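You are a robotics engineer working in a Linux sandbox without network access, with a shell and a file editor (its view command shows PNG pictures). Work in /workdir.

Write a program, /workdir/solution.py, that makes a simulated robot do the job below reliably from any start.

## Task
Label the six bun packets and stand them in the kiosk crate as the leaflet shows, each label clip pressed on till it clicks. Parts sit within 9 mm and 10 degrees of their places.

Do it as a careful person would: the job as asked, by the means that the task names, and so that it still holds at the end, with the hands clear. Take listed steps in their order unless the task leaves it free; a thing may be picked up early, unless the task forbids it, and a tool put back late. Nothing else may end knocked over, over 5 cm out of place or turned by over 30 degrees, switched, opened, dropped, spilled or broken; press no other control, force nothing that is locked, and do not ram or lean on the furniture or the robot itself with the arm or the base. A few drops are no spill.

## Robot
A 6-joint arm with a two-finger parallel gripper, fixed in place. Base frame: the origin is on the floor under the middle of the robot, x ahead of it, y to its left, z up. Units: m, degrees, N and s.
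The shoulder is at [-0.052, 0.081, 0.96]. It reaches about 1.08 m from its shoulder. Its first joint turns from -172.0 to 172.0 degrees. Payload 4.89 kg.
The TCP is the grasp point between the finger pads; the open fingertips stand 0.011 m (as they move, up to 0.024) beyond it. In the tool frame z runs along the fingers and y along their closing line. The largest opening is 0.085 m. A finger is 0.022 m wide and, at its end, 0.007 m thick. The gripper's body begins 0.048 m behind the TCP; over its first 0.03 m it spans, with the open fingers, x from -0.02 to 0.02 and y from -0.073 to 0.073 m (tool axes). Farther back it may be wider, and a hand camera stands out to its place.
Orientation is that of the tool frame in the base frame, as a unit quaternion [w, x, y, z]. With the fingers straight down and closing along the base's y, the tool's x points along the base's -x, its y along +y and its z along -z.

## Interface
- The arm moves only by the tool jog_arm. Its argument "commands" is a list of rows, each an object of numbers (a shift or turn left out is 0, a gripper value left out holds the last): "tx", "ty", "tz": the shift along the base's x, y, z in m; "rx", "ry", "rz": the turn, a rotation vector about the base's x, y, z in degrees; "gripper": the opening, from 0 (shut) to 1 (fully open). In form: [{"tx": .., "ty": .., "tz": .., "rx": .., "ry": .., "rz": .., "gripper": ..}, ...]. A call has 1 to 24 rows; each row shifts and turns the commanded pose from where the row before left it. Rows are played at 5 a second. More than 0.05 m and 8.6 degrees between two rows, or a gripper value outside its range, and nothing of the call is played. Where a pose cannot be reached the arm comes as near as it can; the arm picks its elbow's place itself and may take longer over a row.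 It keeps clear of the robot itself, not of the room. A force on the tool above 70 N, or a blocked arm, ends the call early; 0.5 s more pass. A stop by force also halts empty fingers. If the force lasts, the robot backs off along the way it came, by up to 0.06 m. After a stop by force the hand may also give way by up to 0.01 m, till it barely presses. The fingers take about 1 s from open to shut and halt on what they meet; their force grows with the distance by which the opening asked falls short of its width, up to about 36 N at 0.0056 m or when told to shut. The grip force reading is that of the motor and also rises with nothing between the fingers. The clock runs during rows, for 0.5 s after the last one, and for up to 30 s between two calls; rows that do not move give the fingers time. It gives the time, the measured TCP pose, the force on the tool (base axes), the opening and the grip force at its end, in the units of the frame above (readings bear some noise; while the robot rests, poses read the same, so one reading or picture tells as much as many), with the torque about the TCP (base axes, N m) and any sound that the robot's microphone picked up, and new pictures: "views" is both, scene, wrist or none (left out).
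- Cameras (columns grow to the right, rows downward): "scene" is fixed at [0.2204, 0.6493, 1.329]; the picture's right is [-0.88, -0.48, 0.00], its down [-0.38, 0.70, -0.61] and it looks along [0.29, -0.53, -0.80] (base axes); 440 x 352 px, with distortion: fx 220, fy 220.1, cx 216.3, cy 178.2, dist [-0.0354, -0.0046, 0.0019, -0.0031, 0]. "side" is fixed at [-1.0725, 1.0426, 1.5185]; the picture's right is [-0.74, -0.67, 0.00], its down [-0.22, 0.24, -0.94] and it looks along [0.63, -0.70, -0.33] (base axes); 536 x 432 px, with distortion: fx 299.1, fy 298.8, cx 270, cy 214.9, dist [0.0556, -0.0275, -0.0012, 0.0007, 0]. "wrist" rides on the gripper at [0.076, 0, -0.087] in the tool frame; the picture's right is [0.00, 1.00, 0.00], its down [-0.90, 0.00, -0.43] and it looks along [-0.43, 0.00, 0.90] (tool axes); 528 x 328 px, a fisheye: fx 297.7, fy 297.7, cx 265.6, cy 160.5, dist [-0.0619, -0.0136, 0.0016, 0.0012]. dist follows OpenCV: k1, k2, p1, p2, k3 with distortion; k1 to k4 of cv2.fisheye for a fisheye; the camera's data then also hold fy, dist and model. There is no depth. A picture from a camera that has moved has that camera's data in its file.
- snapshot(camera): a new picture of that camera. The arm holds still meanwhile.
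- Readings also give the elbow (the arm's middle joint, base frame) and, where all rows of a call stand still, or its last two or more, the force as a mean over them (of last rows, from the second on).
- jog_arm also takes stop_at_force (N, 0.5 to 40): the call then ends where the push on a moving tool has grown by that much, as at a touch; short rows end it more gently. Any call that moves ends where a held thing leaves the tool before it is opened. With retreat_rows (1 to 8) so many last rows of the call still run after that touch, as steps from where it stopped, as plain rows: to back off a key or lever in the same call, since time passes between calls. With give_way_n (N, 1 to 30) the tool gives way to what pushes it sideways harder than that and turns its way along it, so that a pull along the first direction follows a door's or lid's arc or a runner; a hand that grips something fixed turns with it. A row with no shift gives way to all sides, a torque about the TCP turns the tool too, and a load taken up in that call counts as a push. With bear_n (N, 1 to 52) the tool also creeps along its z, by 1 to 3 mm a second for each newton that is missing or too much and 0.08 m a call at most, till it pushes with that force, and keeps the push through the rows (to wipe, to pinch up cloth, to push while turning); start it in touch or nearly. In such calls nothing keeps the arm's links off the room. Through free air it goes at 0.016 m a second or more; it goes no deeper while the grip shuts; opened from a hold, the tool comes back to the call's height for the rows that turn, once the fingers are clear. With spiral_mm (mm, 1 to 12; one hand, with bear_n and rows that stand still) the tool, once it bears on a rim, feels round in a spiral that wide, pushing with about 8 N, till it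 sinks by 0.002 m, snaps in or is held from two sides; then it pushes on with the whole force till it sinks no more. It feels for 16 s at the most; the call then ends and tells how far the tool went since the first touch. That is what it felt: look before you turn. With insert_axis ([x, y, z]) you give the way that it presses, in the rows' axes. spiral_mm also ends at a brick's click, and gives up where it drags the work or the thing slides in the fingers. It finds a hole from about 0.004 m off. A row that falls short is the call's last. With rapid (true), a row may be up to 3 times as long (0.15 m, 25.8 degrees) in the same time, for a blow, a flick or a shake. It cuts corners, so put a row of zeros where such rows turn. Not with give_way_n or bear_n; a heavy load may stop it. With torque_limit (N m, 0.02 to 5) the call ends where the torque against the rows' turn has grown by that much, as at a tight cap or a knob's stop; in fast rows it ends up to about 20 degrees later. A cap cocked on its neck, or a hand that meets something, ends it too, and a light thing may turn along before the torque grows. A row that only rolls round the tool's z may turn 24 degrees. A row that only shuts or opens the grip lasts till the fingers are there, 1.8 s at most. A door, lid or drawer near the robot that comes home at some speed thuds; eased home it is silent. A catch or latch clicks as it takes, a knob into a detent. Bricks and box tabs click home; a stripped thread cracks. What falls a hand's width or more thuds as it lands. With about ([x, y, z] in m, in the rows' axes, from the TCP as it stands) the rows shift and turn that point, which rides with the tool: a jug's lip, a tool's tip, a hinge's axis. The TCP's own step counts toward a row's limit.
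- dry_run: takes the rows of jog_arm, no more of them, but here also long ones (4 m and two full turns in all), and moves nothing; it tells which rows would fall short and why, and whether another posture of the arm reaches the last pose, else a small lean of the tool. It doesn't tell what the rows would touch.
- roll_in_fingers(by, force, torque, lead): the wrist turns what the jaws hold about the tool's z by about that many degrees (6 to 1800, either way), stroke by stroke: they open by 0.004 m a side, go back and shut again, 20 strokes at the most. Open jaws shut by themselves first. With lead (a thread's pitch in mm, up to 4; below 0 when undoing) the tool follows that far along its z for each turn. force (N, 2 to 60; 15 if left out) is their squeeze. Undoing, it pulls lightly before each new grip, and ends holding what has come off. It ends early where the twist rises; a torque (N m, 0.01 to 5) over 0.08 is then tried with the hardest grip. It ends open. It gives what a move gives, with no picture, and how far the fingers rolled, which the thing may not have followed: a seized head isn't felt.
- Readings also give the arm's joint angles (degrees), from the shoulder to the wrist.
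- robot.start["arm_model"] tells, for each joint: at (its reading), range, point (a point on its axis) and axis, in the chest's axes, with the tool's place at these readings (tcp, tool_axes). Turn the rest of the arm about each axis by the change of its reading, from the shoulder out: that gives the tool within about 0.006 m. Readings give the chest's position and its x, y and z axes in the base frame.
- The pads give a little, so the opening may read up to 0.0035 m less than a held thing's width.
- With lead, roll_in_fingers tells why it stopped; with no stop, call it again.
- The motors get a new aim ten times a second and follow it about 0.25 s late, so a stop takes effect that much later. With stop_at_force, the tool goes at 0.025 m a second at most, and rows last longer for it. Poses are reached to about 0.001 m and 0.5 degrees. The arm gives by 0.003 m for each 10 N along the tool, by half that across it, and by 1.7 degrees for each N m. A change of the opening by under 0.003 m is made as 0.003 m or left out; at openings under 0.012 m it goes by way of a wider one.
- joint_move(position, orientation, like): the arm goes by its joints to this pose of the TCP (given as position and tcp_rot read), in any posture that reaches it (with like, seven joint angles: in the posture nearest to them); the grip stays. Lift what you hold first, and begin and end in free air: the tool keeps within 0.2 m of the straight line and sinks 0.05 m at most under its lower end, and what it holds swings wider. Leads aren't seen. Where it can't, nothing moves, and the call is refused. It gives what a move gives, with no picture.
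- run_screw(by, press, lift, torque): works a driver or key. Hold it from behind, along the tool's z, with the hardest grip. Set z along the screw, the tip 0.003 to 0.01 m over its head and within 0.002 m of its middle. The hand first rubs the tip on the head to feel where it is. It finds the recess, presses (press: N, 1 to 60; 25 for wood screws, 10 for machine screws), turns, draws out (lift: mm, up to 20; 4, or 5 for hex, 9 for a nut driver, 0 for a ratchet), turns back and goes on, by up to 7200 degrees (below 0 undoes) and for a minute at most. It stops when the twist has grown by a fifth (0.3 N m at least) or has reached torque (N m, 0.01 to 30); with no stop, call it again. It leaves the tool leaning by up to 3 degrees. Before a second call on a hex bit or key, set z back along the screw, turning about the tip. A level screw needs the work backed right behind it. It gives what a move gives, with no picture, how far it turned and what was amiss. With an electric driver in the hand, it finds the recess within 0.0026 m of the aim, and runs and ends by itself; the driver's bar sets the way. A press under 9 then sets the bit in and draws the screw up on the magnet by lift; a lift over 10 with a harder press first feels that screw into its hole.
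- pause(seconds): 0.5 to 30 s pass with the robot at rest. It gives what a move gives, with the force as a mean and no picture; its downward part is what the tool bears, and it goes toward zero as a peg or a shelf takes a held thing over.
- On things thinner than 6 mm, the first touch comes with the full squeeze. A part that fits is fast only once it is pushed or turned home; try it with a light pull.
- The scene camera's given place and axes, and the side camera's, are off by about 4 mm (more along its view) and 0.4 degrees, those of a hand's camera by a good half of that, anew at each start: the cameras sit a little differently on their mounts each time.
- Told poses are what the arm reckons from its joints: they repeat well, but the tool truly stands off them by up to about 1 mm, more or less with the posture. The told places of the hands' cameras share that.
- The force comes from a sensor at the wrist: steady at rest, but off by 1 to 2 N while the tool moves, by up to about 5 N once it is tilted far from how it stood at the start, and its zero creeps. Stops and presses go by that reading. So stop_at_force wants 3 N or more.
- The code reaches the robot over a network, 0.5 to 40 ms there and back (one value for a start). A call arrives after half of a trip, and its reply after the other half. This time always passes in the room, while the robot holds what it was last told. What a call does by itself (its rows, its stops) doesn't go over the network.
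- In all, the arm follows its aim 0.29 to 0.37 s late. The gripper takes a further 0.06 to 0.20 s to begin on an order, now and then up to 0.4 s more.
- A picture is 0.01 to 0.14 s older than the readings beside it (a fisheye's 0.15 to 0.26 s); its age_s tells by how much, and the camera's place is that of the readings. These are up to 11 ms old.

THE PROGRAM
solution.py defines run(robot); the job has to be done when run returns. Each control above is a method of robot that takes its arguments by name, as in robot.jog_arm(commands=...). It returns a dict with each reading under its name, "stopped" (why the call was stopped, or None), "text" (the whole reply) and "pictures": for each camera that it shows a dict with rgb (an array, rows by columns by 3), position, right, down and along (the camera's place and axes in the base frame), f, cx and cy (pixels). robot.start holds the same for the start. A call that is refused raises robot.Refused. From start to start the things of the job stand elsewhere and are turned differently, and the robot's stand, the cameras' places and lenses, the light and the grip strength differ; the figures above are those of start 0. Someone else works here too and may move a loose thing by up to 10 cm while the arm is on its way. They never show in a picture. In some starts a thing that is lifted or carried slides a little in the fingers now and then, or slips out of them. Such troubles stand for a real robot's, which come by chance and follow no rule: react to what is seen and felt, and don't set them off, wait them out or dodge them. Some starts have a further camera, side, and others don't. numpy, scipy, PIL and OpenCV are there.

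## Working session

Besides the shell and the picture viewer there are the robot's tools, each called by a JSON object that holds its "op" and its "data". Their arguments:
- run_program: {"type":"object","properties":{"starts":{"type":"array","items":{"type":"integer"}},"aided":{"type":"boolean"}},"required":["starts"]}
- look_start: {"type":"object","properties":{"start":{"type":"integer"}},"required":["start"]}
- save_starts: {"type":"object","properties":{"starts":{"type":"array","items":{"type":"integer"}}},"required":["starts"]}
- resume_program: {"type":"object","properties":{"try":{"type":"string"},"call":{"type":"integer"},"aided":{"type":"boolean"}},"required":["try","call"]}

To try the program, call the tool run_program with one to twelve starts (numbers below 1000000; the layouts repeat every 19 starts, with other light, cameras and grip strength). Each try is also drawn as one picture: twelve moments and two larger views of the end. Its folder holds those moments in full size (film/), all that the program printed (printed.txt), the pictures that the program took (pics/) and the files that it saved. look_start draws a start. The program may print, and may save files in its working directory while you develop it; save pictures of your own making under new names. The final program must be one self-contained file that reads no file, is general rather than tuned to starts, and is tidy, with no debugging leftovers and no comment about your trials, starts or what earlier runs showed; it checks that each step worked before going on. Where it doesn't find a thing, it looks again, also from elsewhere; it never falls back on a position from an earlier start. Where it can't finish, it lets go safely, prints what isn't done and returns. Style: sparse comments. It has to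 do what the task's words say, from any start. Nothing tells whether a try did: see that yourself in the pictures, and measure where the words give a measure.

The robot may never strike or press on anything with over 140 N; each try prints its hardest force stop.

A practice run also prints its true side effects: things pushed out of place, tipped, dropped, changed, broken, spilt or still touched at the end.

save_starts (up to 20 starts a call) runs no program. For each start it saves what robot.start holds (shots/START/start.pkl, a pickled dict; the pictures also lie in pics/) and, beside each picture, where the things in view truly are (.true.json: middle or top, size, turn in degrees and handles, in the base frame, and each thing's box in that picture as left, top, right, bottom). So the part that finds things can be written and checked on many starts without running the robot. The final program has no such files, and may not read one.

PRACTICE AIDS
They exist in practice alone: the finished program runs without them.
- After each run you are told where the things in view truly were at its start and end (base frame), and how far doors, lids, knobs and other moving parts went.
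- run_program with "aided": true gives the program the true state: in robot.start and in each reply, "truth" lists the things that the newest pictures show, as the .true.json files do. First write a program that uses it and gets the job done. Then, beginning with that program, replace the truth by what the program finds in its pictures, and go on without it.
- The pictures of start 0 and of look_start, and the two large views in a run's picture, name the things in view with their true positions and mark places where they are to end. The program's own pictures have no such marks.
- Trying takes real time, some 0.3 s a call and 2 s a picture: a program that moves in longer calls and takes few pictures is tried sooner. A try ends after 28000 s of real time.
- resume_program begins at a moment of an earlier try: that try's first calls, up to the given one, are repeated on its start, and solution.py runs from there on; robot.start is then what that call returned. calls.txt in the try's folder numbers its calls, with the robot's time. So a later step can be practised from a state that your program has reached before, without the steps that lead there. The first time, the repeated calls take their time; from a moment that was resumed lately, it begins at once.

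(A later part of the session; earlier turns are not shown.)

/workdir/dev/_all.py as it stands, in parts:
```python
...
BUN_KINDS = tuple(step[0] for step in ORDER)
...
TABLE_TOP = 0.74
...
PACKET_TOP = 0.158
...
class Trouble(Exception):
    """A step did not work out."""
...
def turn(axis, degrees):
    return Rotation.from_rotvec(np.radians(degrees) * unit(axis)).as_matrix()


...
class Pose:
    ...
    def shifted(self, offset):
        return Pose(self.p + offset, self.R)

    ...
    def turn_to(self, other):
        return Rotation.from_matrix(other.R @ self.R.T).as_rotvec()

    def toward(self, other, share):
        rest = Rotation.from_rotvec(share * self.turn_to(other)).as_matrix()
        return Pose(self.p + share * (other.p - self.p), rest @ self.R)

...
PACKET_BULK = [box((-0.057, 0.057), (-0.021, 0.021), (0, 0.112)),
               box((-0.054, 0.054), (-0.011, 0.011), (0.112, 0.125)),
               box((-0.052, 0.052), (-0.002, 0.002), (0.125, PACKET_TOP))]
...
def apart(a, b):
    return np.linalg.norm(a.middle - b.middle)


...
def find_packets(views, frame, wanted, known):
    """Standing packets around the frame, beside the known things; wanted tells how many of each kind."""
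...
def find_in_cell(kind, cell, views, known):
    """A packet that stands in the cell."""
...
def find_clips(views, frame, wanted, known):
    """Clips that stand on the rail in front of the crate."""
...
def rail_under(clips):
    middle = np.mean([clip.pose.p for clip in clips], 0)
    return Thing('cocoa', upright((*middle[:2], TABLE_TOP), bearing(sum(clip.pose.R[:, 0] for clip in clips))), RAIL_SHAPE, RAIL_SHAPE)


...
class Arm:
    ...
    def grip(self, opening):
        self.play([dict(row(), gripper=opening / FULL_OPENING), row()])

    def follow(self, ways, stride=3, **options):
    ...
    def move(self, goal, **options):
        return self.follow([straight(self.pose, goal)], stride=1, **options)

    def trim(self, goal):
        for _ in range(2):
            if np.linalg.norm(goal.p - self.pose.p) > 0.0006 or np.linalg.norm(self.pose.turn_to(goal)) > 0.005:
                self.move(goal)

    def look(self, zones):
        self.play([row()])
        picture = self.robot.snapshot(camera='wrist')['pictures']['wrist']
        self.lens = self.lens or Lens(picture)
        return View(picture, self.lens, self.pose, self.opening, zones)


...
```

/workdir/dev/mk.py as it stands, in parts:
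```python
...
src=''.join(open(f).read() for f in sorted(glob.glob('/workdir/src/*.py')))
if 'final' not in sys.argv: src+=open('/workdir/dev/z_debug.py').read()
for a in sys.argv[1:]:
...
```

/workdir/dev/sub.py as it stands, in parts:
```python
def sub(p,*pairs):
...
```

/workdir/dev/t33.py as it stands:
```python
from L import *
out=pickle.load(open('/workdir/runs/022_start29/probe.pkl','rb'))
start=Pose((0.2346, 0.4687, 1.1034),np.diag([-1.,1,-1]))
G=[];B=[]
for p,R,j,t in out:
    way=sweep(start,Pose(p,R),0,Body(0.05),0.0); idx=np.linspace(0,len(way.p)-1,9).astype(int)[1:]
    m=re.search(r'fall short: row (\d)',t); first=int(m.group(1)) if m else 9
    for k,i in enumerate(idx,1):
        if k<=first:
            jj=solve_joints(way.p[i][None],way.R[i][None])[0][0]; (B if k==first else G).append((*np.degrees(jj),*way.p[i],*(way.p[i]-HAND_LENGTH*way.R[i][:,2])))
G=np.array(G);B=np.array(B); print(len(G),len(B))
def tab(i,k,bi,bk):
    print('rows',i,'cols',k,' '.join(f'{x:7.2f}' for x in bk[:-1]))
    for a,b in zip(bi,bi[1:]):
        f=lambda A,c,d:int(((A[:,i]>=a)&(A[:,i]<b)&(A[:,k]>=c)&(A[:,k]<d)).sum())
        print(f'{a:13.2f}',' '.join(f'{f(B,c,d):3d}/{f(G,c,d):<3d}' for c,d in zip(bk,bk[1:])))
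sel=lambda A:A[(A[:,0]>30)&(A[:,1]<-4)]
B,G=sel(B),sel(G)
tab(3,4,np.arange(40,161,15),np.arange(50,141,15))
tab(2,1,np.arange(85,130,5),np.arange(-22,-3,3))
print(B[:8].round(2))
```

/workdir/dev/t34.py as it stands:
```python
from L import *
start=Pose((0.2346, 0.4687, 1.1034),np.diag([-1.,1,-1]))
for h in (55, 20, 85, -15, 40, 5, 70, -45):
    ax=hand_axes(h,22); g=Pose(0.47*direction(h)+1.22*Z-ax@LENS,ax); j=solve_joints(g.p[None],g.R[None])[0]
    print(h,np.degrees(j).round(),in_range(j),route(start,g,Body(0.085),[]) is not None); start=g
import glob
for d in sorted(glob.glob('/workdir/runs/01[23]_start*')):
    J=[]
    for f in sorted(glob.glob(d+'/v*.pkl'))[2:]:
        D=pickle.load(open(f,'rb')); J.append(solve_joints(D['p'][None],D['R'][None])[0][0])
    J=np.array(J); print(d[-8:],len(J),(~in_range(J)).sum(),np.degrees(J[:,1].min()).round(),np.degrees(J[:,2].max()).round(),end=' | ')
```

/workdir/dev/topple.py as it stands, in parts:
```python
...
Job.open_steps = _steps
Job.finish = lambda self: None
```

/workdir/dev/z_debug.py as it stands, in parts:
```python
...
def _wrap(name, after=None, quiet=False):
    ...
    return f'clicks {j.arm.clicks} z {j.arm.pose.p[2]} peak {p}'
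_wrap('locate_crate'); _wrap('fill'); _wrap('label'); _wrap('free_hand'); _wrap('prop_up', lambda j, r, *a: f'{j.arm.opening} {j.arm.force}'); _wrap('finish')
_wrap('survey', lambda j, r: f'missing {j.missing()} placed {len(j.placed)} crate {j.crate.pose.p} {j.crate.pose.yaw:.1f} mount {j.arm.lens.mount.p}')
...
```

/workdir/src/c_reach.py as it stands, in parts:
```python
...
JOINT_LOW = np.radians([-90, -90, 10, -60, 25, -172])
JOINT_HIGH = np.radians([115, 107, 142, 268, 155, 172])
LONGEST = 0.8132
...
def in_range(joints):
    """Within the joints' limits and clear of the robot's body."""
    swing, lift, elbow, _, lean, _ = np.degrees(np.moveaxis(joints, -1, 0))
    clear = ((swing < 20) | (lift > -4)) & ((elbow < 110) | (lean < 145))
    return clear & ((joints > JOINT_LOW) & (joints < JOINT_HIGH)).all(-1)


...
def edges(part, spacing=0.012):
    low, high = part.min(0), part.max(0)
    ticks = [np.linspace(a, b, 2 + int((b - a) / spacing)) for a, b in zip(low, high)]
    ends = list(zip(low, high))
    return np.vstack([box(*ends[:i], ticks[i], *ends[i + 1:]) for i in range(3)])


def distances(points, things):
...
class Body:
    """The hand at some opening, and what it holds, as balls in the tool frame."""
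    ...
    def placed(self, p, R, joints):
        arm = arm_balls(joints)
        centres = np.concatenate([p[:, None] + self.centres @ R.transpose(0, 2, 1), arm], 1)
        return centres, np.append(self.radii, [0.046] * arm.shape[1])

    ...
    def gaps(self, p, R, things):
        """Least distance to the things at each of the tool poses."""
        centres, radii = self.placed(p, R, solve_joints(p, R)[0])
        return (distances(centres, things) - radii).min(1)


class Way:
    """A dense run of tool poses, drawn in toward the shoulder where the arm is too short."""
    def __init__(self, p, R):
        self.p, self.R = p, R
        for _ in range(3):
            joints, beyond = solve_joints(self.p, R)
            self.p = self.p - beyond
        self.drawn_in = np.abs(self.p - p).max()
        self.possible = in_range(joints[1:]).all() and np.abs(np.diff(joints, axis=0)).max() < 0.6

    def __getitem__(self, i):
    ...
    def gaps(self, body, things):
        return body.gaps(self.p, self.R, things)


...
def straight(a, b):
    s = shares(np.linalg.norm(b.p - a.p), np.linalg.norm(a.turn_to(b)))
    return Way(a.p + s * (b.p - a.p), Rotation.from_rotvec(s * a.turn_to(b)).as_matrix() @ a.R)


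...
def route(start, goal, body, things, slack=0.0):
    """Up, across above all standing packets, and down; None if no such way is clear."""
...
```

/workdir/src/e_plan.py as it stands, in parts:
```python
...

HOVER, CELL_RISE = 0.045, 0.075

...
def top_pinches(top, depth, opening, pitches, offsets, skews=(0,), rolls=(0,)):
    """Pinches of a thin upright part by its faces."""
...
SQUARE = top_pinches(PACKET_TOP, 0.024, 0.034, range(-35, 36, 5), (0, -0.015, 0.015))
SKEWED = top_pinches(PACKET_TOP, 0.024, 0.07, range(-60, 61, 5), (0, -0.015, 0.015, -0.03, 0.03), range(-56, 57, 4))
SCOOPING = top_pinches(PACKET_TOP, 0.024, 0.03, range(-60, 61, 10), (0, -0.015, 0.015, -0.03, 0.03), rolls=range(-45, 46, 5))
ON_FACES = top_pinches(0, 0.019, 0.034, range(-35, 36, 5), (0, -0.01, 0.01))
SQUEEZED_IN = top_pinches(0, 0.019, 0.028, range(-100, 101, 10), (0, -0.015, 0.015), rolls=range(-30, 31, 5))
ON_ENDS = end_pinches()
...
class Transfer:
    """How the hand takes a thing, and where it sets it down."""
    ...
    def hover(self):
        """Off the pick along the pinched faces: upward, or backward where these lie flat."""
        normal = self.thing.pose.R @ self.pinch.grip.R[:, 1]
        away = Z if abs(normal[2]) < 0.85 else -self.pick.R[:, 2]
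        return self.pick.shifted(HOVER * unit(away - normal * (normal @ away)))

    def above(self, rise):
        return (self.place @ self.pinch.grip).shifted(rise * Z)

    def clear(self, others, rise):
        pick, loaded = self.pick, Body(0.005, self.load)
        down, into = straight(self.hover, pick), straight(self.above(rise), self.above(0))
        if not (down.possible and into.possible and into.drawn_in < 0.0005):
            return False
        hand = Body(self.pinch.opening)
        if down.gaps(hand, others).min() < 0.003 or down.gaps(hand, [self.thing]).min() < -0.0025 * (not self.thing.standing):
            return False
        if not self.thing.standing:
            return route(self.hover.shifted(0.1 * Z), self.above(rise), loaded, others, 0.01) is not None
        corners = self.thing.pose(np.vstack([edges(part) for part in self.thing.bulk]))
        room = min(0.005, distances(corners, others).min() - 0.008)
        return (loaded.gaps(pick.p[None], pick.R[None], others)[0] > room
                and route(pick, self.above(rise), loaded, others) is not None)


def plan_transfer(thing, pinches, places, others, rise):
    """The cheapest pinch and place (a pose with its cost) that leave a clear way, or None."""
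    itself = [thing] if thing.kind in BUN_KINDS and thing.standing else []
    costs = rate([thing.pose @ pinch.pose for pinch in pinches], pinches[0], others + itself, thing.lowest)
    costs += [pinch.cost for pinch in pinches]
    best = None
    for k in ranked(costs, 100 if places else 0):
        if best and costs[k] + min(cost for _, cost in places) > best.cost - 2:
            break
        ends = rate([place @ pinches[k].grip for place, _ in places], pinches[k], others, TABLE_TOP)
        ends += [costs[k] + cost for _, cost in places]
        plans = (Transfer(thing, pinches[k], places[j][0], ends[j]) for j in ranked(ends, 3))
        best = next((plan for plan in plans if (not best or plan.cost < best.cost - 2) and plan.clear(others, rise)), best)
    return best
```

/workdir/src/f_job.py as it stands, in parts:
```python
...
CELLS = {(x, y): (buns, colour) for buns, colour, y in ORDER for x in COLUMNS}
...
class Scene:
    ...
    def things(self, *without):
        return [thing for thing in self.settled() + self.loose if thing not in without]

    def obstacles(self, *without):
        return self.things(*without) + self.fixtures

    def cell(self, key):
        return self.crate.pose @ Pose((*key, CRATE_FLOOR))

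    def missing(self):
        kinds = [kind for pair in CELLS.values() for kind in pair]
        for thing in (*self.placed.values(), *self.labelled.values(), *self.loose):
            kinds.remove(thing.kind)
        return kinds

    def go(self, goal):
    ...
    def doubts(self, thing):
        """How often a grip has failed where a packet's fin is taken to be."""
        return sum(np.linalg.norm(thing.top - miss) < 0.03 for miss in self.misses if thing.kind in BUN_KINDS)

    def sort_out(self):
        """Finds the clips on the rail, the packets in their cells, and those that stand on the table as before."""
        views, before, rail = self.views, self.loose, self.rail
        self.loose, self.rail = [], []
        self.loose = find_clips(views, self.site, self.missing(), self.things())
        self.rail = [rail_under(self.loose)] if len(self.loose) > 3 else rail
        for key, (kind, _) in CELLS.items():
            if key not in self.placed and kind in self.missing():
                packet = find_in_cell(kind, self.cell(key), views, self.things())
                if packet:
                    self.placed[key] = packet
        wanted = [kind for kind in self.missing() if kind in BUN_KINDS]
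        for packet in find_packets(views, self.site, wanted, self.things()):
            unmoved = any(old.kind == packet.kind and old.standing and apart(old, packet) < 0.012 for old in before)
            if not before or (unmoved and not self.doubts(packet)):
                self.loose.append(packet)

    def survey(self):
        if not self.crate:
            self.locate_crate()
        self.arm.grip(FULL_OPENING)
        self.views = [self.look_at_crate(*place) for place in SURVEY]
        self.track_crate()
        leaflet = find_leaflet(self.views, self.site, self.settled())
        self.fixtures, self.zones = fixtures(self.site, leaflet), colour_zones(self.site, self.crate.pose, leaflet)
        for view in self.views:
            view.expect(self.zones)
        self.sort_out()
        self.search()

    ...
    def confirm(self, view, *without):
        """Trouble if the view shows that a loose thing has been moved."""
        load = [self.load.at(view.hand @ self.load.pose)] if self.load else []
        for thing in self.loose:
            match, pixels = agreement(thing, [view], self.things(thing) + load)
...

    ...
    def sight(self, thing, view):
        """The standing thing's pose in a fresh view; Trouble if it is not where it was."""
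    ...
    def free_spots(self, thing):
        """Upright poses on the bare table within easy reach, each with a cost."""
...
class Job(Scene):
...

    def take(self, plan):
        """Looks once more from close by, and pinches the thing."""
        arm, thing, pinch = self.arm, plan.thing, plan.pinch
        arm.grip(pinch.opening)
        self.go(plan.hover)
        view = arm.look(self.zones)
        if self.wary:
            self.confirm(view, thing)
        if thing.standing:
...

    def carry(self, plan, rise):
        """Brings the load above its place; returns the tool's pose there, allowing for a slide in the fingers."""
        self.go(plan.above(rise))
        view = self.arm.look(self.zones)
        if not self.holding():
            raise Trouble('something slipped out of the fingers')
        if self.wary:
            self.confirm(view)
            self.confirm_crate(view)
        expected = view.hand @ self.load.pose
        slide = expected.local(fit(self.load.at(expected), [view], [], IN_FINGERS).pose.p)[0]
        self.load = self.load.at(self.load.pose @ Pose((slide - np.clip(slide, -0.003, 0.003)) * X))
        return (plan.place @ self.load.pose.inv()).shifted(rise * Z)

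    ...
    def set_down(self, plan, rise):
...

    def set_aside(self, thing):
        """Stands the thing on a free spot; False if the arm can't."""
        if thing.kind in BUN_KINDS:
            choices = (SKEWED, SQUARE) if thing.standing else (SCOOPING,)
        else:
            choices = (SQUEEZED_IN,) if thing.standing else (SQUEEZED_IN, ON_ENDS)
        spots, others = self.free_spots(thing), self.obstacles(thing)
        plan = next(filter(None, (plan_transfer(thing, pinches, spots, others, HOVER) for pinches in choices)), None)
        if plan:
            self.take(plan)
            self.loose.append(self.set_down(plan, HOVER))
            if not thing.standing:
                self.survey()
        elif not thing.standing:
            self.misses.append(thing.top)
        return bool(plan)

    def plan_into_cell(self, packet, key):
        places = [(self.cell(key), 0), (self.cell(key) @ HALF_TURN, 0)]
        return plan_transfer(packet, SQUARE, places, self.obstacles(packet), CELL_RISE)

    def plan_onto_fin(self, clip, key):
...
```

```bash
cd /workdir/dev && sed -i '/^tab(/d; /^sel=/d; /^B,G=/d; /^print(B/d' t33.py && sed -i "s|^start=.*|s0=pickle.load(open('/workdir/shots/29/start.pkl','rb')); print(s0['position'],s0['tcp_rot']); start=Pose(s0['position'],np.diag([-1.,1,-1]))|" t33.py && cat >> t33.py <<'E'
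tab(0,1,np.arange(-90,131,20),np.arange(-50,71,15))
print(B[np.argsort(B[:,0])][::3].round(2))
E
python3 t33.py
```

```text
[0.1636, 0.4007, 1.0863] [0.0, 0.001, 1.0, 0.0]
6405 132
rows 0 cols 1  -50.00  -35.00  -20.00   -5.00   10.00   25.00   40.00   55.00
       -90.00   0/4     0/6     0/11    0/10    0/6     0/1     0/1     0/0  
       -70.00   0/5     0/17    0/27    0/33    0/23    0/14    0/2     0/1  
       -50.00   0/7     0/26    0/67    0/68    0/67    0/20    0/9     0/0  
       -30.00   0/8     0/48    0/103   0/144   0/79    0/37    0/8     0/0  
       -10.00   0/1     0/74    1/193   0/239   0/122   0/47    0/8     0/3  
        10.00   0/0     0/53    0/391   0/306   0/132   0/44    0/11    0/3  
        30.00   0/0    10/3    33/879   0/360   0/120   0/41    0/11    0/0  
        50.00   0/0     2/0    60/970   0/391   0/122   0/48    0/8     0/0  
        70.00   0/0     0/0    12/141   0/329   2/135   0/43    0/14    0/0  
        90.00   0/0     0/0     4/11    2/80    0/98    0/48    0/16    0/2  
       110.00   0/0     0/0     0/0     0/10    0/19    3/18    1/5     0/0  
[[-106.87   19.55  147.47  120.08   44.14   -6.23    0.3    -0.26    0.79    0.1    -0.32    0.91]
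 [  32.33  -23.12  117.8    99.92   95.71  -43.97    0.29    0.28    1.09    0.26    0.29    1.33]
 [  38.14  -20.27  117.11   98.13   89.56   42.82    0.25    0.32    1.07    0.25    0.32    1.31]
 [  39.59  -19.37  111.84   98.11   91.77   43.62    0.27    0.34    1.11    0.24    0.33    1.35]
 [  41.66  -19.98  123.09  108.51   82.23   39.18    0.22    0.36    1.04    0.22    0.32    1.28]
 [  43.77  -17.79  106.98  105.6   110.89   58.91    0.33    0.33    1.18    0.23    0.34    1.4 ]
 [  45.37  -19.85  110.69  105.69  105.26   17.23    0.29    0.34    1.15    0.21    0.34    1.38]
 [  46.06  -18.55  110.69  101.27   95.71   31.52    0.25    0.36    1.13    0.21    0.35    1.36]
 [  46.69  -17.18  108.68   97.46   84.35   54.19    0.21    0.39    1.13    0.21    0.36    1.37]
 [  47.47  -16.96  114.32  102.99   93.98   47.67    0.24    0.37    1.09    0.21    0.36    1.33]
 [  48.24  -18.78  108.03   91.98   83.9    43.88    0.18    0.38    1.13    0.2     0.35    1.37]
 [  48.9   -17.15  112.71   96.15   87.45   66.19    0.19    0.37    1.09    0.2     0.36    1.33]
 [  48.99  -17.68  105.96   88.2    89.95   19.82    0.2     0.36    1.13    0.2     0.36    1.38]
 [  49.33  -17.53  122.26  115.84   93.64   19.48    0.23    0.38    1.05    0.19    0.35    1.28]
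 [  49.71  -17.93  120.59  102.99   88.73   64.32    0.18    0.36    1.04    0.19    0.35    1.28]
 [  50.02  -17.03  108.     91.15   89.71   20.96    0.19    0.37    1.12    0.19    0.37    1.36]
 [  51.06  -18.36  120.99  104.57   91.58   71.      0.19    0.36    1.04    0.17    0.36    1.28]
 [  51.84  -16.92  113.07   93.06   86.95   28.94    0.16    0.37    1.08    0.18    0.37    1.32]
 [  52.1   -17.8   113.22   99.39   84.61   40.64    0.17    0.39    1.09    0.18    0.37    1.33]
 [  52.89  -16.63  105.05   86.06   88.09   45.73    0.16    0.37    1.13    0.18    0.38    1.37]
 [  54.14  -17.06  110.42   97.77   92.38   61.22    0.19    0.38    1.11    0.17    0.38    1.35]
 [  54.68  -18.32  119.56  107.53   92.49   53.17    0.18    0.38    1.06    0.15    0.36    1.3 ]
 [  55.04  -17.98  117.27  103.11   83.98   39.22    0.14    0.4     1.07    0.15    0.37    1.31]
 [  55.8   -17.42  112.76   96.95   94.37   39.96    0.17    0.37    1.09    0.15    0.38    1.33]
 [  56.16  -16.81  122.63  119.06   94.7    38.06    0.19    0.4     1.05    0.14    0.37    1.28]
 [  56.3   -16.87  111.51  101.17   88.88   62.      0.16    0.4     1.11    0.15    0.38    1.35]
 [  56.55  -17.2   115.93  102.34   87.3    40.97    0.15    0.39    1.07    0.15    0.38    1.31]
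 [  56.92  -18.73  115.03  103.47   87.94   37.26    0.15    0.4     1.09    0.14    0.37    1.33]
 [  58.05  -19.33  114.62   80.28   65.58  110.88    0.01    0.37    1.09    0.13    0.36    1.3 ]
 [  59.05  -17.37  106.13  101.44  100.28   20.45    0.2     0.4     1.16    0.13    0.38    1.4 ]
 [  60.34  -19.97  131.57  133.47  113.08  -27.15    0.22    0.36    1.05    0.1     0.34    1.25]
 [  61.22  -17.86  105.6    93.94  108.89  -18.43    0.2     0.36    1.16    0.12    0.38    1.39]
 [  61.57  -16.52  123.91  115.85  103.33   63.94    0.18    0.38    1.03    0.11    0.37    1.27]
 [  63.11  -16.08  119.95  111.67   82.61   64.86    0.09    0.43    1.05    0.1     0.38    1.29]
 [  68.45  -17.35  105.96   90.59   93.19   23.8     0.09    0.39    1.14    0.07    0.39    1.38]
 [  69.64  -17.57  118.86  104.     79.63   74.83    0.02    0.41    1.06    0.06    0.38    1.29]
 [  71.51  -16.29  118.85  108.69   85.53   48.03    0.04    0.42    1.05    0.05    0.39    1.29]
 [  75.21  -17.72  109.31   96.54   91.05   53.87    0.03    0.4     1.12    0.02    0.38    1.36]
 [  77.68  -14.39  116.61  109.97  103.2    19.24    0.07    0.42    1.07    0.01    0.4     1.3 ]
 [  80.51  -13.14  117.21  115.66  105.3    29.45    0.06    0.43    1.07   -0.01    0.4     1.3 ]
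 [  83.76  -12.09  103.72   89.85   99.44   23.38    0.01    0.4     1.12   -0.03    0.41    1.36]
 [  98.83  -10.57  111.58   96.31  115.99   12.53   -0.03    0.38    1.08   -0.13    0.38    1.29]
 [ 105.89   -3.82   88.32   93.36  101.79  136.11   -0.16    0.46    1.2    -0.2     0.41    1.44]
 [ 128.03   46.64  105.98  188.2   134.78    9.38   -0.32    0.55    0.82   -0.4     0.37    0.96]]
```

```bash
cd /workdir/dev && cat > e1.py <<'E'
from sub import sub
sub('src/c_reach.py',
'clear = ((swing < 20) | (lift > -4)) & ((elbow < 110) | (lean < 145))',
'clear = ((swing < 15) | (lift > np.maximum(-13, 0.4 * swing - 42))) & ((elbow < 110) | (lean < 145))',
'[115, 107, 142, 268','[115, 107, 146, 268',
'''        self.possible = in_range(joints[1:]).all() and np.abs(np.diff(joints, axis=0)).max() < 0.6
''','''        inside, steps = in_range(joints), np.abs(np.diff(joints, axis=0))
        self.possible = steps.sum() < 1e-6 or (inside[inside.argmax():].all() and steps.max() < 0.6)
''')
sub('src/e_plan.py',
"SCOOPING = top_pinches(PACKET_TOP, 0.024, 0.03, range(-60, 61, 10), (0, -0.015, 0.015, -0.03, 0.03), rolls=range(-45, 46, 5))\n",
"SIDELONG = top_pinches(PACKET_TOP, 0.022, 0.03, range(-70, 71, 10), (0, -0.015, 0.015, -0.03, 0.03), rolls=range(-10, 11, 5))\n"
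"SCOOPING = top_pinches(PACKET_TOP, 0.024, 0.03, range(-50, 51, 10), (0, -0.015, 0.015, -0.03, 0.03), rolls=range(-50, 51, 5))\n",
('    def clear(self, others, rise):','def plan_transfer'),'''    def approachable(self, others):
        hand, down = Body(self.pinch.opening), straight(self.hover, self.pick)
        graze = 0 if self.thing.standing else 0.0025
        return down.possible and down.gaps(hand, others).min() > 0.003 and down.gaps(hand, [self.thing]).min() > -graze

    def clear(self, others, rise):
        pick, loaded, into = self.pick, Body(0.005, self.load), straight(self.above(rise), self.above(0))
        if not (into.possible and into.drawn_in < 0.0005 and self.approachable(others)):
            return False
        if not self.thing.standing:
            return route(self.hover.shifted(0.1 * Z), self.above(rise), loaded, others, 0.01) is not None
        corners = self.thing.pose(np.vstack([edges(part) for part in self.thing.bulk]))
        room = min(0.005, distances(corners, others).min() - 0.008)
        return (loaded.gaps(pick.p[None], pick.R[None], others)[0] > room
                and route(pick, self.above(rise), loaded, others) is not None)


class Tipping(Transfer):
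    """How loose fingers raise a fallen packet by its fin, about the edge of its foot."""

    @property
    def arc(self):
        foot = self.thing.pose(foot_edge(self.thing))
        fallen, stood = (Pose(foot, pose.R) for pose in (self.thing.pose, self.place))
        lag = np.linalg.norm(self.pinch.pose.turn_to(self.pinch.grip)) / np.radians(self.thing.pose.tilt)
        poses = [fallen.toward(stood, share) @ Pose(-foot_edge(self.thing))
                 @ self.pinch.pose.toward(self.pinch.grip, min(1, share / (lag + 1e-6))) for share in np.linspace(0, 1, 40)]
        return Way(np.array([pose.p for pose in poses]), np.array([pose.R for pose in poses]))

    def clear(self, others, rise):
        arc = self.arc
        return (arc.possible and arc.drawn_in < 0.0005 and self.approachable(others)
                and arc.gaps(Body(LOOSE_GRIP), others).min() > 0.003)


def foot_edge(packet):
    return -0.021 * np.sign(packet.pose.R[2, 1]) * Y


def plan_tipping(packet, others):
    pose, foot = packet.pose, packet.pose(foot_edge(packet))
    stood = Pose(foot, turn(np.cross(pose.R[:, 2], Z), pose.tilt)) @ Pose(-foot) @ pose
    corners = stood(np.vstack([edges(part) for part in PACKET_BULK]))
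    if abs(pose.R[2, 0]) > 0.2 or foot[2] > TABLE_TOP + 0.006 or distances(corners, others).min() < 0:
        return None
    return plan_transfer(packet, SCOOPING, [(stood, 0)], others, HOVER, Tipping)


''',
'def plan_transfer(thing, pinches, places, others, rise):','def plan_transfer(thing, pinches, places, others, rise, manner=Transfer):',
'plans = (Transfer(thing,','plans = (manner(thing,',
'HOVER, CELL_RISE = 0.045, 0.075','HOVER, CELL_RISE, LOOSE_GRIP = 0.045, 0.075, 0.016',
)
sub('src/f_job.py',
('    def take(self, plan):','    def carry('),'''    def approach(self, plan):
        """Looks once more from close by, and brings the open fingers round the thing."""
        arm, thing = self.arm, plan.thing
        arm.grip(plan.pinch.opening)
        self.go(plan.hover)
        view = arm.look(self.zones)
        if self.wary:
            self.confirm(view, thing)
        if thing.standing:
            pose = self.sight(thing, view)
            # From a slanting view the distance is less sure than that of the survey.
            if -view.hand.R[2, 2] > np.cos(np.radians(22)):
                thing.pose = pose
        arm.move(plan.hover)
        if arm.move(plan.pick, stop_at_force=5):
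            arm.trim(plan.pick)
        elif np.linalg.norm(arm.pose.p - plan.pick.p) > 0.003:
            self.back_off(plan, 'the fingers met something')

    def back_off(self, plan, reason):
        self.misses.append(plan.thing.top)
        self.arm.grip(plan.pinch.opening)
        self.arm.move(self.arm.pose.shifted(plan.hover.p - plan.pick.p))
        raise Trouble(reason)

    def take(self, plan):
        arm, thing = self.arm, plan.thing
        self.approach(plan)
        arm.grip(0)
        width = 0.002 if thing.kind in BUN_KINDS else max(plan.pinch.width, 0.008)
        if not 0.45 * width < arm.opening < width + 0.004:
            self.back_off(plan, f'the grip missed a {thing.name}')
        self.loose.remove(thing)
        self.load, self.origin, self.misses = plan.load, plan.pick if thing.standing else plan.above(0), []

    def tip_up(self, plan):
        """Stands a fallen packet up between loose fingers: a firm grip would lever it against the table."""
        self.approach(plan)
        self.misses.append(plan.thing.top)
        self.arm.grip(LOOSE_GRIP)
        self.arm.follow([plan.arc], 2, stop_at_force=7)
        self.arm.grip(0.04)
        self.arm.move(self.arm.pose.shifted(-HOVER * self.arm.pose.R[:, 2]))

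''',
('    def set_aside(','    def plan_into_cell'),'''    def set_aside(self, thing):
        """Stands the thing up, or on a free spot; False if the arm can't."""
        others, packet = self.obstacles(thing), thing.kind in BUN_KINDS
        plan = plan_tipping(thing, others) if packet and not thing.standing else None
        if plan:
            self.tip_up(plan)
        else:
            choices = (SQUEEZED_IN, ON_ENDS) if not packet else (SKEWED, SQUARE) if thing.standing else (SIDELONG,)
            spots = self.free_spots(thing)
            plans = (plan_transfer(thing, pinches, spots, others, HOVER) for pinches in choices)
            plan = next(filter(None, plans), None)
            if not plan:
                self.misses += [] if thing.standing else [thing.top]
                return False
            self.take(plan)
            self.loose.append(self.set_down(plan, HOVER))
        if not thing.standing:
            self.survey()
        return True

''',
('        self.loose = find_clips(','    def survey'),'''
        def as_before(thing):
            unmoved = any(old.kind == thing.kind and old.standing and apart(old, thing) < 0.012 for old in before)
            return not before or (unmoved and not self.doubts(thing))

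        self.loose = list(filter(as_before, find_clips(views, self.site, self.missing(), self.things())))
        self.rail = [rail_under(self.loose)] if len(self.loose) > 3 else rail
        for key, (kind, _) in CELLS.items():
            if key not in self.placed and kind in self.missing():
                packet = find_in_cell(kind, self.cell(key), views, self.things())
                if packet:
                    self.placed[key] = packet
        wanted = [kind for kind in self.missing() if kind in BUN_KINDS]
        self.loose += filter(as_before, find_packets(views, self.site, wanted, self.things()))

''',
'"""Finds the clips on the rail, the packets in their cells, and those that stand on the table as before."""','"""Finds the packets that stand in their cells, and the packets and clips that stand as before."""')
sub('dev/z_debug.py',"_wrap('prop_up',","_wrap('tip_up',")
sub('dev/topple.py',"Job.finish = lambda self: None","""Job.finish = lambda self: None
_choose = Job.choose
def _ch(self, kind, planner, key):
    for t in list(self.loose):
        if t.kind == kind and not t.standing: self.set_aside(t); break
    return _choose(self, kind, planner, key)
Job.choose = _ch""")
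E
python3 e1.py; python3 t34.py | head -8; cd ..; python3 dev/mk.py dev/topple.py
```

```text
55 [[ 44.  -7. 101. 115.  86. -10.]] [ True] True
20 [[  4. -11. 104. 114.  84. -14.]] [ True] True
85 [[ 76.  -3.  97. 116.  87.  -8.]] [ True] True
-15 [[-35. -11. 104. 114.  82. -19.]] [ True] True
40 [[ 27.  -9. 103. 115.  85. -12.]] [ True] True
5 [[-13. -11. 104. 114.  83. -17.]] [ True] True
70 [[ 60.  -5.  99. 116.  86.  -9.]] [ True] True
-45 [[-68.  -9. 102. 114.  82. -22.]] [ True] True
1670 lines
```

{"op": "run_program", "data": {"starts": [27,30,31,34], "aided": true}}

```text
start 27: the program ran to its end; ended at 556 s after 306 calls; force stops 0; side effects: none; picture: runs/024_start27/film.png
truly, at the start (base frame, m): golden bun packet middle [0.77, 0.409, 0.819], turned 24.0 degrees; golden bun packet middle [0.956, -0.141, 0.819], turned -48.0 degrees; sugared bun packet middle [1.091, -0.013, 0.819], turned -52.0 degrees; sugared bun packet middle [0.647, 0.313, 0.819], turned -17.0 degrees; cocoa bun packet middle [0.572, 0.24, 0.819], turned -49.0 degrees; cocoa bun packet middle [1.031, -0.097, 0.819], turned -45.0 degrees; red label clip middle [0.798, -0.106, 0.777], turned -49.0 degrees; red label clip middle [0.647, 0.065, 0.777], turned -49.0 degrees; green label clip middle [0.597, 0.122, 0.777], turned -49.0 degrees; green label clip middle [0.748, -0.049, 0.777], turned -49.0 degrees; blue label clip middle [0.697, 0.008, 0.777], turned -49.0 degrees; blue label clip middle [0.848, -0.163, 0.777], turned -49.0 degrees; label rail middle [0.722, -0.021, 0.765], turned -49.0 degrees; wooden kiosk crate middle [0.87, 0.113, 0.776], turned -45.0 degrees
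truly, at the end (base frame, m): golden bun packet middle [0.77, 0.409, 0.819], turned 24.0 degrees; golden bun packet middle [0.956, -0.141, 0.819], turned -48.0 degrees; sugared bun packet middle [0.617, 0.588, 0.819], turned 46.0 degrees; sugared bun packet middle [0.647, 0.313, 0.819], turned -17.0 degrees; cocoa bun packet middle [0.971, 0.115, 0.827], turned 135.0 degrees; cocoa bun packet middle [1.031, -0.097, 0.819], turned -45.0 degrees; red label clip middle [0.798, -0.106, 0.777], turned -49.0 degrees; red label clip middle [0.647, 0.065, 0.777], turned -49.0 degrees; green label clip middle [0.597, 0.121, 0.777], turned -49.0 degrees; green label clip middle [0.748, -0.049, 0.777], turned -49.0 degrees; blue label clip middle [0.489, 0.25, 0.744], turned 89.0 degrees; blue label clip middle [0.971, 0.115, 0.893], turned -45.0 degrees; wooden kiosk crate middle [0.87, 0.113, 0.776], turned -45.0 degrees; leaflet middle [1.069, 0.375, 0.873], turned -42.0 degrees; label rail middle [0.722, -0.021, 0.765], turned -49.0 degrees
truly, parts that move: gift box right inner wall turns from 90 (shut) to 0 (open) degrees: 0 at the start, 0 to 0 on the way, 0 at the end; gift box right wall top turns from 90 (shut) to 0 (open) degrees: 0 at the start, 0 to 0 on the way, 0 at the end; gift box right outer wall turns from 90 (shut) to 0 (open) degrees: 0 at the start, 0 to 0 on the way, 0 at the end; gift box right front ear turns from 90 (shut) to 0 (open) degrees: -0 at the start, -0 to -0 on the way, -0 at the end; gift box right lid wing turns from 90 (shut) to 0 (open) degrees: 0 at the start, 0 to 0 on the way, 0 at the end; gift box right back ear turns from 90 (shut) to 0 (open) degrees: 0 at the start, 0 to 0 on the way, 0 at the end; gift box tuck flap turns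 from 90 (shut) to 0 (open) degrees: -0 at the start, -0 to -0 on the way, -0 at the end; gift box lid turns from 90 (shut) to 0 (open) degrees: -0 at the start, -0 to -0 on the way, -0 at the end

start 30: the program ran to its end; ended at 525 s after 274 calls; force stops 0; side effects: none; picture: runs/024_start30/film.png
truly, at the start (base frame, m): golden bun packet middle [0.819, 0.4, 0.819], turned 126.0 degrees; golden bun packet middle [0.91, -0.054, 0.819], turned 95.0 degrees; sugared bun packet middle [1.048, 0.108, 0.819], turned -103.0 degrees; sugared bun packet middle [0.655, 0.476, 0.819], turned -11.0 degrees; cocoa bun packet middle [0.574, 0.331, 0.819], turned -19.0 degrees; cocoa bun packet middle [0.986, 0.002, 0.819], turned -50.0 degrees; red label clip middle [0.756, -0.05, 0.777], turned -46.0 degrees; red label clip middle [0.596, 0.112, 0.777], turned -46.0 degrees; green label clip middle [0.543, 0.167, 0.777], turned -46.0 degrees; green label clip middle [0.703, 0.004, 0.777], turned -46.0 degrees; blue label clip middle [0.649, 0.058, 0.777], turned -46.0 degrees; blue label clip middle [0.809, -0.105, 0.777], turned -46.0 degrees; red sticker middle [0.352, 0.494, 0.815], turned -45.0 degrees; label feeder middle [0.386, 0.528, 0.777], turned -45.0 degrees
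truly, at the end (base frame, m): golden bun packet middle [0.819, 0.4, 0.819], turned 126.0 degrees; golden bun packet middle [0.91, -0.054, 0.819], turned 95.0 degrees; sugared bun packet middle [0.53, 0.679, 0.819], turned -155.0 degrees; sugared bun packet middle [0.655, 0.476, 0.819], turned -11.0 degrees; cocoa bun packet middle [0.438, 0.403, 0.79], turned -162.0 degrees; cocoa bun packet middle [0.902, 0.186, 0.827], turned -45.0 degrees; red label clip middle [0.756, -0.05, 0.777], turned -46.0 degrees; red label clip middle [0.596, 0.112, 0.777], turned -46.0 degrees; green label clip middle [0.543, 0.167, 0.777], turned -46.0 degrees; green label clip middle [0.703, 0.004, 0.777], turned -46.0 degrees; blue label clip middle [0.605, 0.33, 0.744], turned 137.0 degrees; blue label clip middle [0.902, 0.186, 0.893], turned -45.0 degrees; wooden kiosk crate middle [0.799, 0.184, 0.776], turned -45.0 degrees; leaflet middle [1.024, 0.41, 0.873], turned -45.0 degrees; label rail middle [0.676, 0.031, 0.765], turned -46.0 degrees
truly, parts that move: gift box right inner wall turns from 90 (shut) to 0 (open) degrees: 0 at the start, 0 to 0 on the way, 0 at the end; gift box right lid wing turns from 90 (shut) to 0 (open) degrees: 0 at the start, 0 to 0 on the way, 0 at the end; gift box right back ear turns from 90 (shut) to 0 (open) degrees: 0 at the start, 0 to 0 on the way, 0 at the end; gift box right wall top turns from 90 (shut) to 0 (open) degrees: 0 at the start, 0 to 0 on the way, 0 at the end; gift box tuck flap turns from 90 (shut) to 0 (open) degrees: -0 at the start, -0 to -0 on the way, -0 at the end; gift box lid turns from 90 (shut) to 0 (open) degrees: -0 at the start, -0 to -0 on the way, -0 at the end

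start 31: the program ran to its end; ended at 665 s after 340 calls; force stops 0; side effects: kiosk cocoa broken; picture: runs/024_start31/film.png
truly, at the start (base frame, m): golden bun packet middle [0.781, 0.395, 0.819], turned -54.0 degrees; golden bun packet middle [1.122, 0.015, 0.819], turned 139.0 degrees; sugared bun packet middle [1.064, 0.156, 0.819], turned 146.0 degrees; sugared bun packet middle [0.577, 0.326, 0.819], turned 73.0 degrees; cocoa bun packet middle [0.619, 0.19, 0.819], turned 143.0 degrees; cocoa bun packet middle [1.022, -0.094, 0.819], turned -21.0 degrees; red label clip middle [0.819, -0.117, 0.777], turned -45.0 degrees; red label clip middle [0.657, 0.043, 0.777], turned -45.0 degrees; green label clip middle [0.603, 0.096, 0.777], turned -45.0 degrees; green label clip middle [0.765, -0.064, 0.777], turned -45.0 degrees; blue label clip middle [0.711, -0.011, 0.777], turned -45.0 degrees; blue label clip middle [0.873, -0.171, 0.777], turned -45.0 degrees; label rail middle [0.738, -0.037, 0.765], turned -45.0 degrees
truly, at the end (base frame, m): golden bun packet middle [0.781, 0.395, 0.819], turned -54.0 degrees; golden bun packet middle [0.658, 0.522, 0.819], turned -169.0 degrees; sugared bun packet middle [1.064, 0.156, 0.819], turned 146.0 degrees; sugared bun packet middle [0.579, 0.332, 0.819], turned 75.0 degrees; cocoa bun packet middle [0.969, 0.118, 0.827], turned 135.0 degrees; cocoa bun packet middle [1.022, -0.094, 0.819], turned -21.0 degrees; red label clip middle [0.82, -0.117, 0.777], turned -45.0 degrees; red label clip middle [0.658, 0.043, 0.777], turned -45.0 degrees; green label clip middle [0.603, 0.097, 0.777], turned -44.0 degrees; green label clip middle [0.766, -0.063, 0.777], turned -45.0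 degrees; blue label clip middle [0.506, 0.706, 0.744], turned -147.0 degrees; blue label clip middle [0.969, 0.118, 0.893], turned -45.0 degrees; wooden kiosk crate middle [0.87, 0.113, 0.776], turned -45.0 degrees; leaflet middle [1.093, 0.351, 0.873], turned -46.0 degrees; label rail middle [0.739, -0.037, 0.765], turned -45.0 degrees
truly, parts that move: gift box right inner wall turns from 90 (shut) to 0 (open) degrees: 0 at the start, 0 to 0 on the way, 0 at the end; gift box right wall top turns from 90 (shut) to 0 (open) degrees: 0 at the start, 0 to 0 on the way, 0 at the end; gift box right outer wall turns from 90 (shut) to 0 (open) degrees: 0 at the start, 0 to 0 on the way, 0 at the end; gift box right front ear turns from 90 (shut) to 0 (open) degrees: -0 at the start, -0 to -0 on the way, -0 at the end; gift box right lid wing turns from 90 (shut) to 0 (open) degrees: 0 at the start, 0 to 0 on the way, 0 at the end; gift box right back ear turns from 90 (shut) to 0 (open) degrees: 0 at the start, 0 to 0 on the way, 0 at the end; gift box tuck flap turns from 90 (shut) to 0 (open) degrees: -0 at the start, -0 to -0 on the way, -0 at the end; gift box lid turns from 90 (shut) to 0 (open) degrees: -0 at the start, -0 to -0 on the way, -0 at the end

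start 34: the program ran to its end; ended at 480 s after 261 calls; force stops 0; side effects: none; picture: runs/024_start34/film.png
truly, at the start (base frame, m): golden bun packet middle [0.542, 0.433, 0.819], turned -64.0 degrees; golden bun packet middle [0.865, -0.111, 0.819], turned 104.0 degrees; sugared bun packet middle [1.026, 0.135, 0.819], turned 48.0 degrees; sugared bun packet middle [0.888, 0.338, 0.819], turned -32.0 degrees; cocoa bun packet middle [0.603, 0.302, 0.819], turned -11.0 degrees; cocoa bun packet middle [0.981, 0.02, 0.819], turned -57.0 degrees; red label clip middle [0.67, 0.026, 0.777], turned -45.0 degrees; red label clip middle [0.509, 0.188, 0.777], turned -45.0 degrees; green label clip middle [0.455, 0.242, 0.777], turned -45.0 degrees; green label clip middle [0.616, 0.08, 0.777], turned -45.0 degrees; blue label clip middle [0.562, 0.134, 0.777], turned -45.0 degrees; blue label clip middle [0.723, -0.027, 0.777], turned -45.0 degrees; label rail middle [0.589, 0.107, 0.765], turned -45.0 degrees; red sticker middle [0.352, 0.494, 0.815], turned -45.0 degrees; label feeder middle [0.386, 0.528, 0.777], turned -45.0 degrees; wooden kiosk crate middle [0.799, 0.184, 0.776], turned -45.0 degrees
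truly, at the end (base frame, m): golden bun packet middle [0.542, 0.433, 0.819], turned -64.0 degrees; golden bun packet middle [0.865, -0.111, 0.819], turned 104.0 degrees; sugared bun packet middle [1.026, 0.135, 0.819], turned 48.0 degrees; sugared bun packet middle [0.888, 0.338, 0.819], turned -32.0 degrees; cocoa bun packet middle [0.738, 0.411, 0.789], turned -151.0 degrees; cocoa bun packet middle [0.899, 0.185, 0.827], turned -45.0 degrees; red label clip middle [0.67, 0.026, 0.777], turned -45.0 degrees; red label clip middle [0.509, 0.188, 0.777], turned -45.0 degrees; green label clip middle [0.455, 0.242, 0.777], turned -45.0 degrees; green label clip middle [0.616, 0.08, 0.777], turned -45.0 degrees; blue label clip middle [0.641, 0.595, 0.755], turned 48.0 degrees; blue label clip middle [0.899, 0.185, 0.893], turned -45.0 degrees; wooden kiosk crate middle [0.799, 0.184, 0.776], turned -45.0 degrees; leaflet middle [1.025, 0.425, 0.873], turned -44.0 degrees; label rail middle [0.589, 0.107, 0.765], turned -45.0 degrees
truly, parts that move: gift box right inner wall turns from 90 (shut) to 0 (open) degrees: 0 at the start, 0 to 0 on the way, 0 at the end; gift box right lid wing turns from 90 (shut) to 0 (open) degrees: 0 at the start, 0 to 0 on the way, 0 at the end; gift box right back ear turns from 90 (shut) to 0 (open) degrees: 0 at the start, 0 to 0 on the way, 0 at the end; gift box tuck flap turns from 90 (shut) to 0 (open) degrees: -0 at the start, -0 to -0 on the way, -0 at the end; gift box lid turns from 90 (shut) to 0 (open) degrees: -0 at the start, -0 to -0 on the way, -0 at the end
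```

```bash
cd /workdir && for s in 27 30 31 34; do echo == $s; grep -E "DROP|OFF|set_aside|tip_up|!!|reply|-> examine|take .*TILT" runs/024_start$s/log.txt | sed -E 's/missing \[[^]]*\] last//; s/ +/ /g' | awk '/DROP/{f=1} f' | cut -c1-165; done
```

```text
== 27
[108] DROP cocoa [0.4778 0.192 0.9 ]
[112] !! fill dropped on purpose
[119] OFF cocoa bun packet [0.485, 0.189, 0.761] yaw 35.0 tilt 90 by 0.618
[166] -> examine True ['cocoa@[0.439 0.255 0.761] TILT 90 z [ 0.57 -0.82 -0. ]'] [0.4834 0.1901 0.761 ] 
[166] set_aside cocoa@[0.439 0.255 0.761] TILT 90 z [ 0.57 -0.82 -0. ]
[166] tip_up cocoa@[0.439 0.255 0.761] TILT 90 z [ 0.57 -0.82 -0. ] pitch 0 open 0.03 mis 30 cost 15 to [0.427 0.272 0.74 ]
[201] -> tip_up 0.0403 [-0.3 -0.2 -0.9] 
[207] OFF cocoa bun packet [0.424, 0.277, 0.819] yaw 34.0 tilt 0 by 0.120
[255] -> examine True ['cocoa@[0.423 0.277 0.74 ]'] [0.4231 0.2767 0.819 ] 
[255] -> set_aside True cpu 11
[329] DROP blue [0.4979 0.7002 0.8 ]
[335] !! label dropped on purpose
[345] OFF blue label clip [0.53, 0.679, 0.744] yaw 59.0 tilt 94 by 0.901
[394] -> examine True ['blue@[0.542 0.67 0.75 ] TILT 83 z [ 0.85 -0.52 0.13]'] [0.5297 0.678 0.7479] 
[403] set_aside blue@[0.542 0.67 0.75 ] TILT 83 z [ 0.85 -0.52 0.13]
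[403] take blue@[0.542 0.67 0.75 ] TILT 83 z [ 0.85 -0.52 0.13] pitch 90 open 0.082 mis 0 cost 87 to [0.504 0.25 0.75 ]
[430] OFF blue label clip [0.49, 0.25, 0.787] yaw 88.0 tilt 94 by 0.005
[446] OFF blue label clip [0.489, 0.25, 0.744] yaw 89.0 tilt 94 by 0.018
[494] -> examine True ['blue@[0.503 0.25 0.743] TILT 95 z [ 1. -0.02 -0.08]'] [0.4882 0.25 0.7439] 
[494] -> set_aside True cpu 11
[551] reply ['heard: snap'] [0.9632 0.1219 0.9152] [-3.06 0.9 12.92]
== 30
[131] DROP cocoa [0.4354 0.4076 0.8988]
[136] !! fill dropped on purpose
[145] OFF cocoa bun packet [0.438, 0.403, 0.79] yaw -162.0 tilt 66 by 0.678
[192] -> examine True ['cocoa@[0.46 0.334 0.76 ] TILT 65 z [-0.28 0.86 0.42]'] [0.438 0.4024 0.7929] 
[192] set_aside cocoa@[0.46 0.334 0.76 ] TILT 65 z [-0.28 0.86 0.42]
[192] -> set_aside False 
[192] set_aside cocoa@[0.46 0.334 0.76 ] TILT 65 z [-0.28 0.86 0.42]
[192] -> set_aside False 
[272] DROP blue [0.3866 0.7645 0.7986]
[277] !! label dropped on purpose
[287] OFF blue label clip [0.431, 0.781, 0.744] yaw 106.0 tilt 94 by 0.964
[334] -> examine True ['cocoa@[0.46 0.334 0.76 ] TILT 65 z [-0.28 0.86 0.42]'] [0.438 0.4026 0.793 ] 
[363] -> examine True ['blue@[0.445 0.786 0.743] TILT 95 z [ 0.96 0.27 -0.08]'] [0.4307 0.7819 0.7439] 
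[363] set_aside cocoa@[0.46 0.334 0.76 ] TILT 65 z [-0.28 0.86 0.42]
[363] -> set_aside False 
[374] set_aside blue@[0.445 0.786 0.743] TILT 95 z [ 0.96 0.27 -0.08]
[374] take blue@[0.445 0.786 0.743] TILT 95 z [ 0.96 0.27 -0.08] pitch 90 open 0.082 mis 0 cost 93 to [0.616 0.341 0.743]
[402] OFF blue label clip [0.606, 0.33, 0.789] yaw 137.0 tilt 94 by 0.001
[415] OFF blue label clip [0.605, 0.33, 0.744] yaw 137.0 tilt 94 by 0.023
[463] -> examine True ['cocoa@[0.46 0.334 0.76 ] TILT 65 z [-0.28 0.86 0.43]'] [0.438 0.4022 0.7941] 
[491] -> examine True ['blue@[0.615 0.343 0.743] TILT 95 z [ 0.68 0.73 -0.08]'] [0.6051 0.3316 0.7439] 
[491] -> set_aside True cpu 15
[520] reply ['heard: snap'] [0.9006 0.1872 0.9142] [-0.11 0.44 8.75]
== 31
[164] DROP cocoa [0.6069 0.1642 0.8986]
[168] !! fill dropped on purpose
[174] OFF cocoa bun packet [0.561, 0.182, 0.778] yaw -141.0 tilt 76 by 0.539
[222] -> examine True ['cocoa@[0.512 0.244 0.761] TILT 77 z [ 0.61 -0.76 0.22]'] [0.5603 0.184 0.7786] 
[222] set_aside cocoa@[0.512 0.244 0.761] TILT 77 z [ 0.61 -0.76 0.22]
[222] take cocoa@[0.512 0.244 0.761] TILT 77 z [ 0.61 -0.76 0.22] pitch 10 open 0.03 mis 10 cost 36 to [0.515 0.664 0.74 ]
[295] -> set_aside True 
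[378] DROP blue [0.4944 0.1928 0.7994]
[382] !! label dropped on purpose
[392] OFF blue label clip [0.495, 0.231, 0.744] yaw -24.0 tilt 94 by 0.554
[444] -> examine True ['blue@[0.501 0.245 0.743] TILT 95 z [ 0.4 0.91 -0.08]'] [0.4952 0.2317 0.7439] 
[460] -> examine False ['blue@[0.501 0.245 0.743] TILT 95 z [ 0.4 0.91 -0.08]'] 
[477] -> examine True ['sugared@[1.061 0.158 0.74 ]'] [1.0614 0.1579 0.819 ] 
[490] set_aside blue@[0.501 0.245 0.743] TILT 95 z [ 0.4 0.91 -0.08]
[490] take blue@[0.501 0.245 0.743] TILT 95 z [ 0.4 0.91 -0.08] pitch 90 open 0.082 mis 0 cost 85 to [0.515 0.692 0.743]
[515] OFF blue label clip [0.506, 0.705, 0.789] yaw -147.0 tilt 94 by 0.001
[538] OFF blue label clip [0.506, 0.706, 0.744] yaw -147.0 tilt 94 by 0.023
[588] -> examine True ['blue@[0.514 0.694 0.743] TILT 95 z [ 0.54 -0.84 -0.08]'] [0.5061 0.7068 0.7439] 
[606] -> examine False ['blue@[0.514 0.694 0.743] TILT 95 z [ 0.54 -0.84 -0.08]'] 
[622] -> examine True ['sugared@[1.062 0.158 0.74 ]'] [1.0616 0.1576 0.819 ] 
[622] -> set_aside True cpu 25
[661] reply ['heard: snap'] [0.9644 0.1202 0.9157] [-0.19 0.58 10.34]
== 34
[71] DROP cocoa [0.7388 0.4049 0.8978]
[76] !! fill dropped on purpose
[88] OFF cocoa bun packet [0.738, 0.411, 0.789] yaw -151.0 tilt 68 by 0.461
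[136] -> examine True ['cocoa@[0.702 0.476 0.76 ] TILT 68 z [ 0.45 -0.81 0.37]'] [0.7375 0.4121 0.7887] 
[136] set_aside cocoa@[0.702 0.476 0.76 ] TILT 68 z [ 0.45 -0.81 0.37]
[136] -> set_aside False 
[136] set_aside cocoa@[0.702 0.476 0.76 ] TILT 68 z [ 0.45 -0.81 0.37]
[136] -> set_aside False 
[207] DROP blue [0.4483 0.7322 0.7989]
[211] !! label dropped on purpose
[224] OFF blue label clip [0.415, 0.756, 0.744] yaw -132.0 tilt 94 by 0.844
[272] -> examine True ['cocoa@[0.702 0.476 0.76 ] TILT 68 z [ 0.45 -0.81 0.37]'] [0.7374 0.4121 0.7888] 
[300] -> examine True ['blue@[0.404 0.765 0.743] TILT 95 z [-0.73 0.68 -0.08]'] [0.4147 0.7551 0.7439] 
[300] set_aside cocoa@[0.702 0.476 0.76 ] TILT 68 z [ 0.45 -0.81 0.37]
[300] -> set_aside False 
[310] set_aside blue@[0.404 0.765 0.743] TILT 95 z [-0.73 0.68 -0.08]
[310] take blue@[0.404 0.765 0.743] TILT 95 z [-0.73 0.68 -0.08] pitch 60 open 0.082 mis 0 cost 13 to [0.643 0.592 0.77 ]
[394] OFF blue label clip [0.641, 0.595, 0.755] yaw 48.0 tilt 0 by 0.630
[412] -> examine True ['cocoa@[0.702 0.476 0.761] TILT 66 z [ 0.44 -0.8 0.41]'] [0.7371 0.4125 0.7928] 
[440] -> examine True ['blue@[0.641 0.595 0.77 ]'] [0.6411 0.5947 0.755 ] 
[440] -> set_aside True cpu 17
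[476] reply ['heard: snap'] [0.899 0.1843 0.9147] [-1.3 -0.42 13.45]
```

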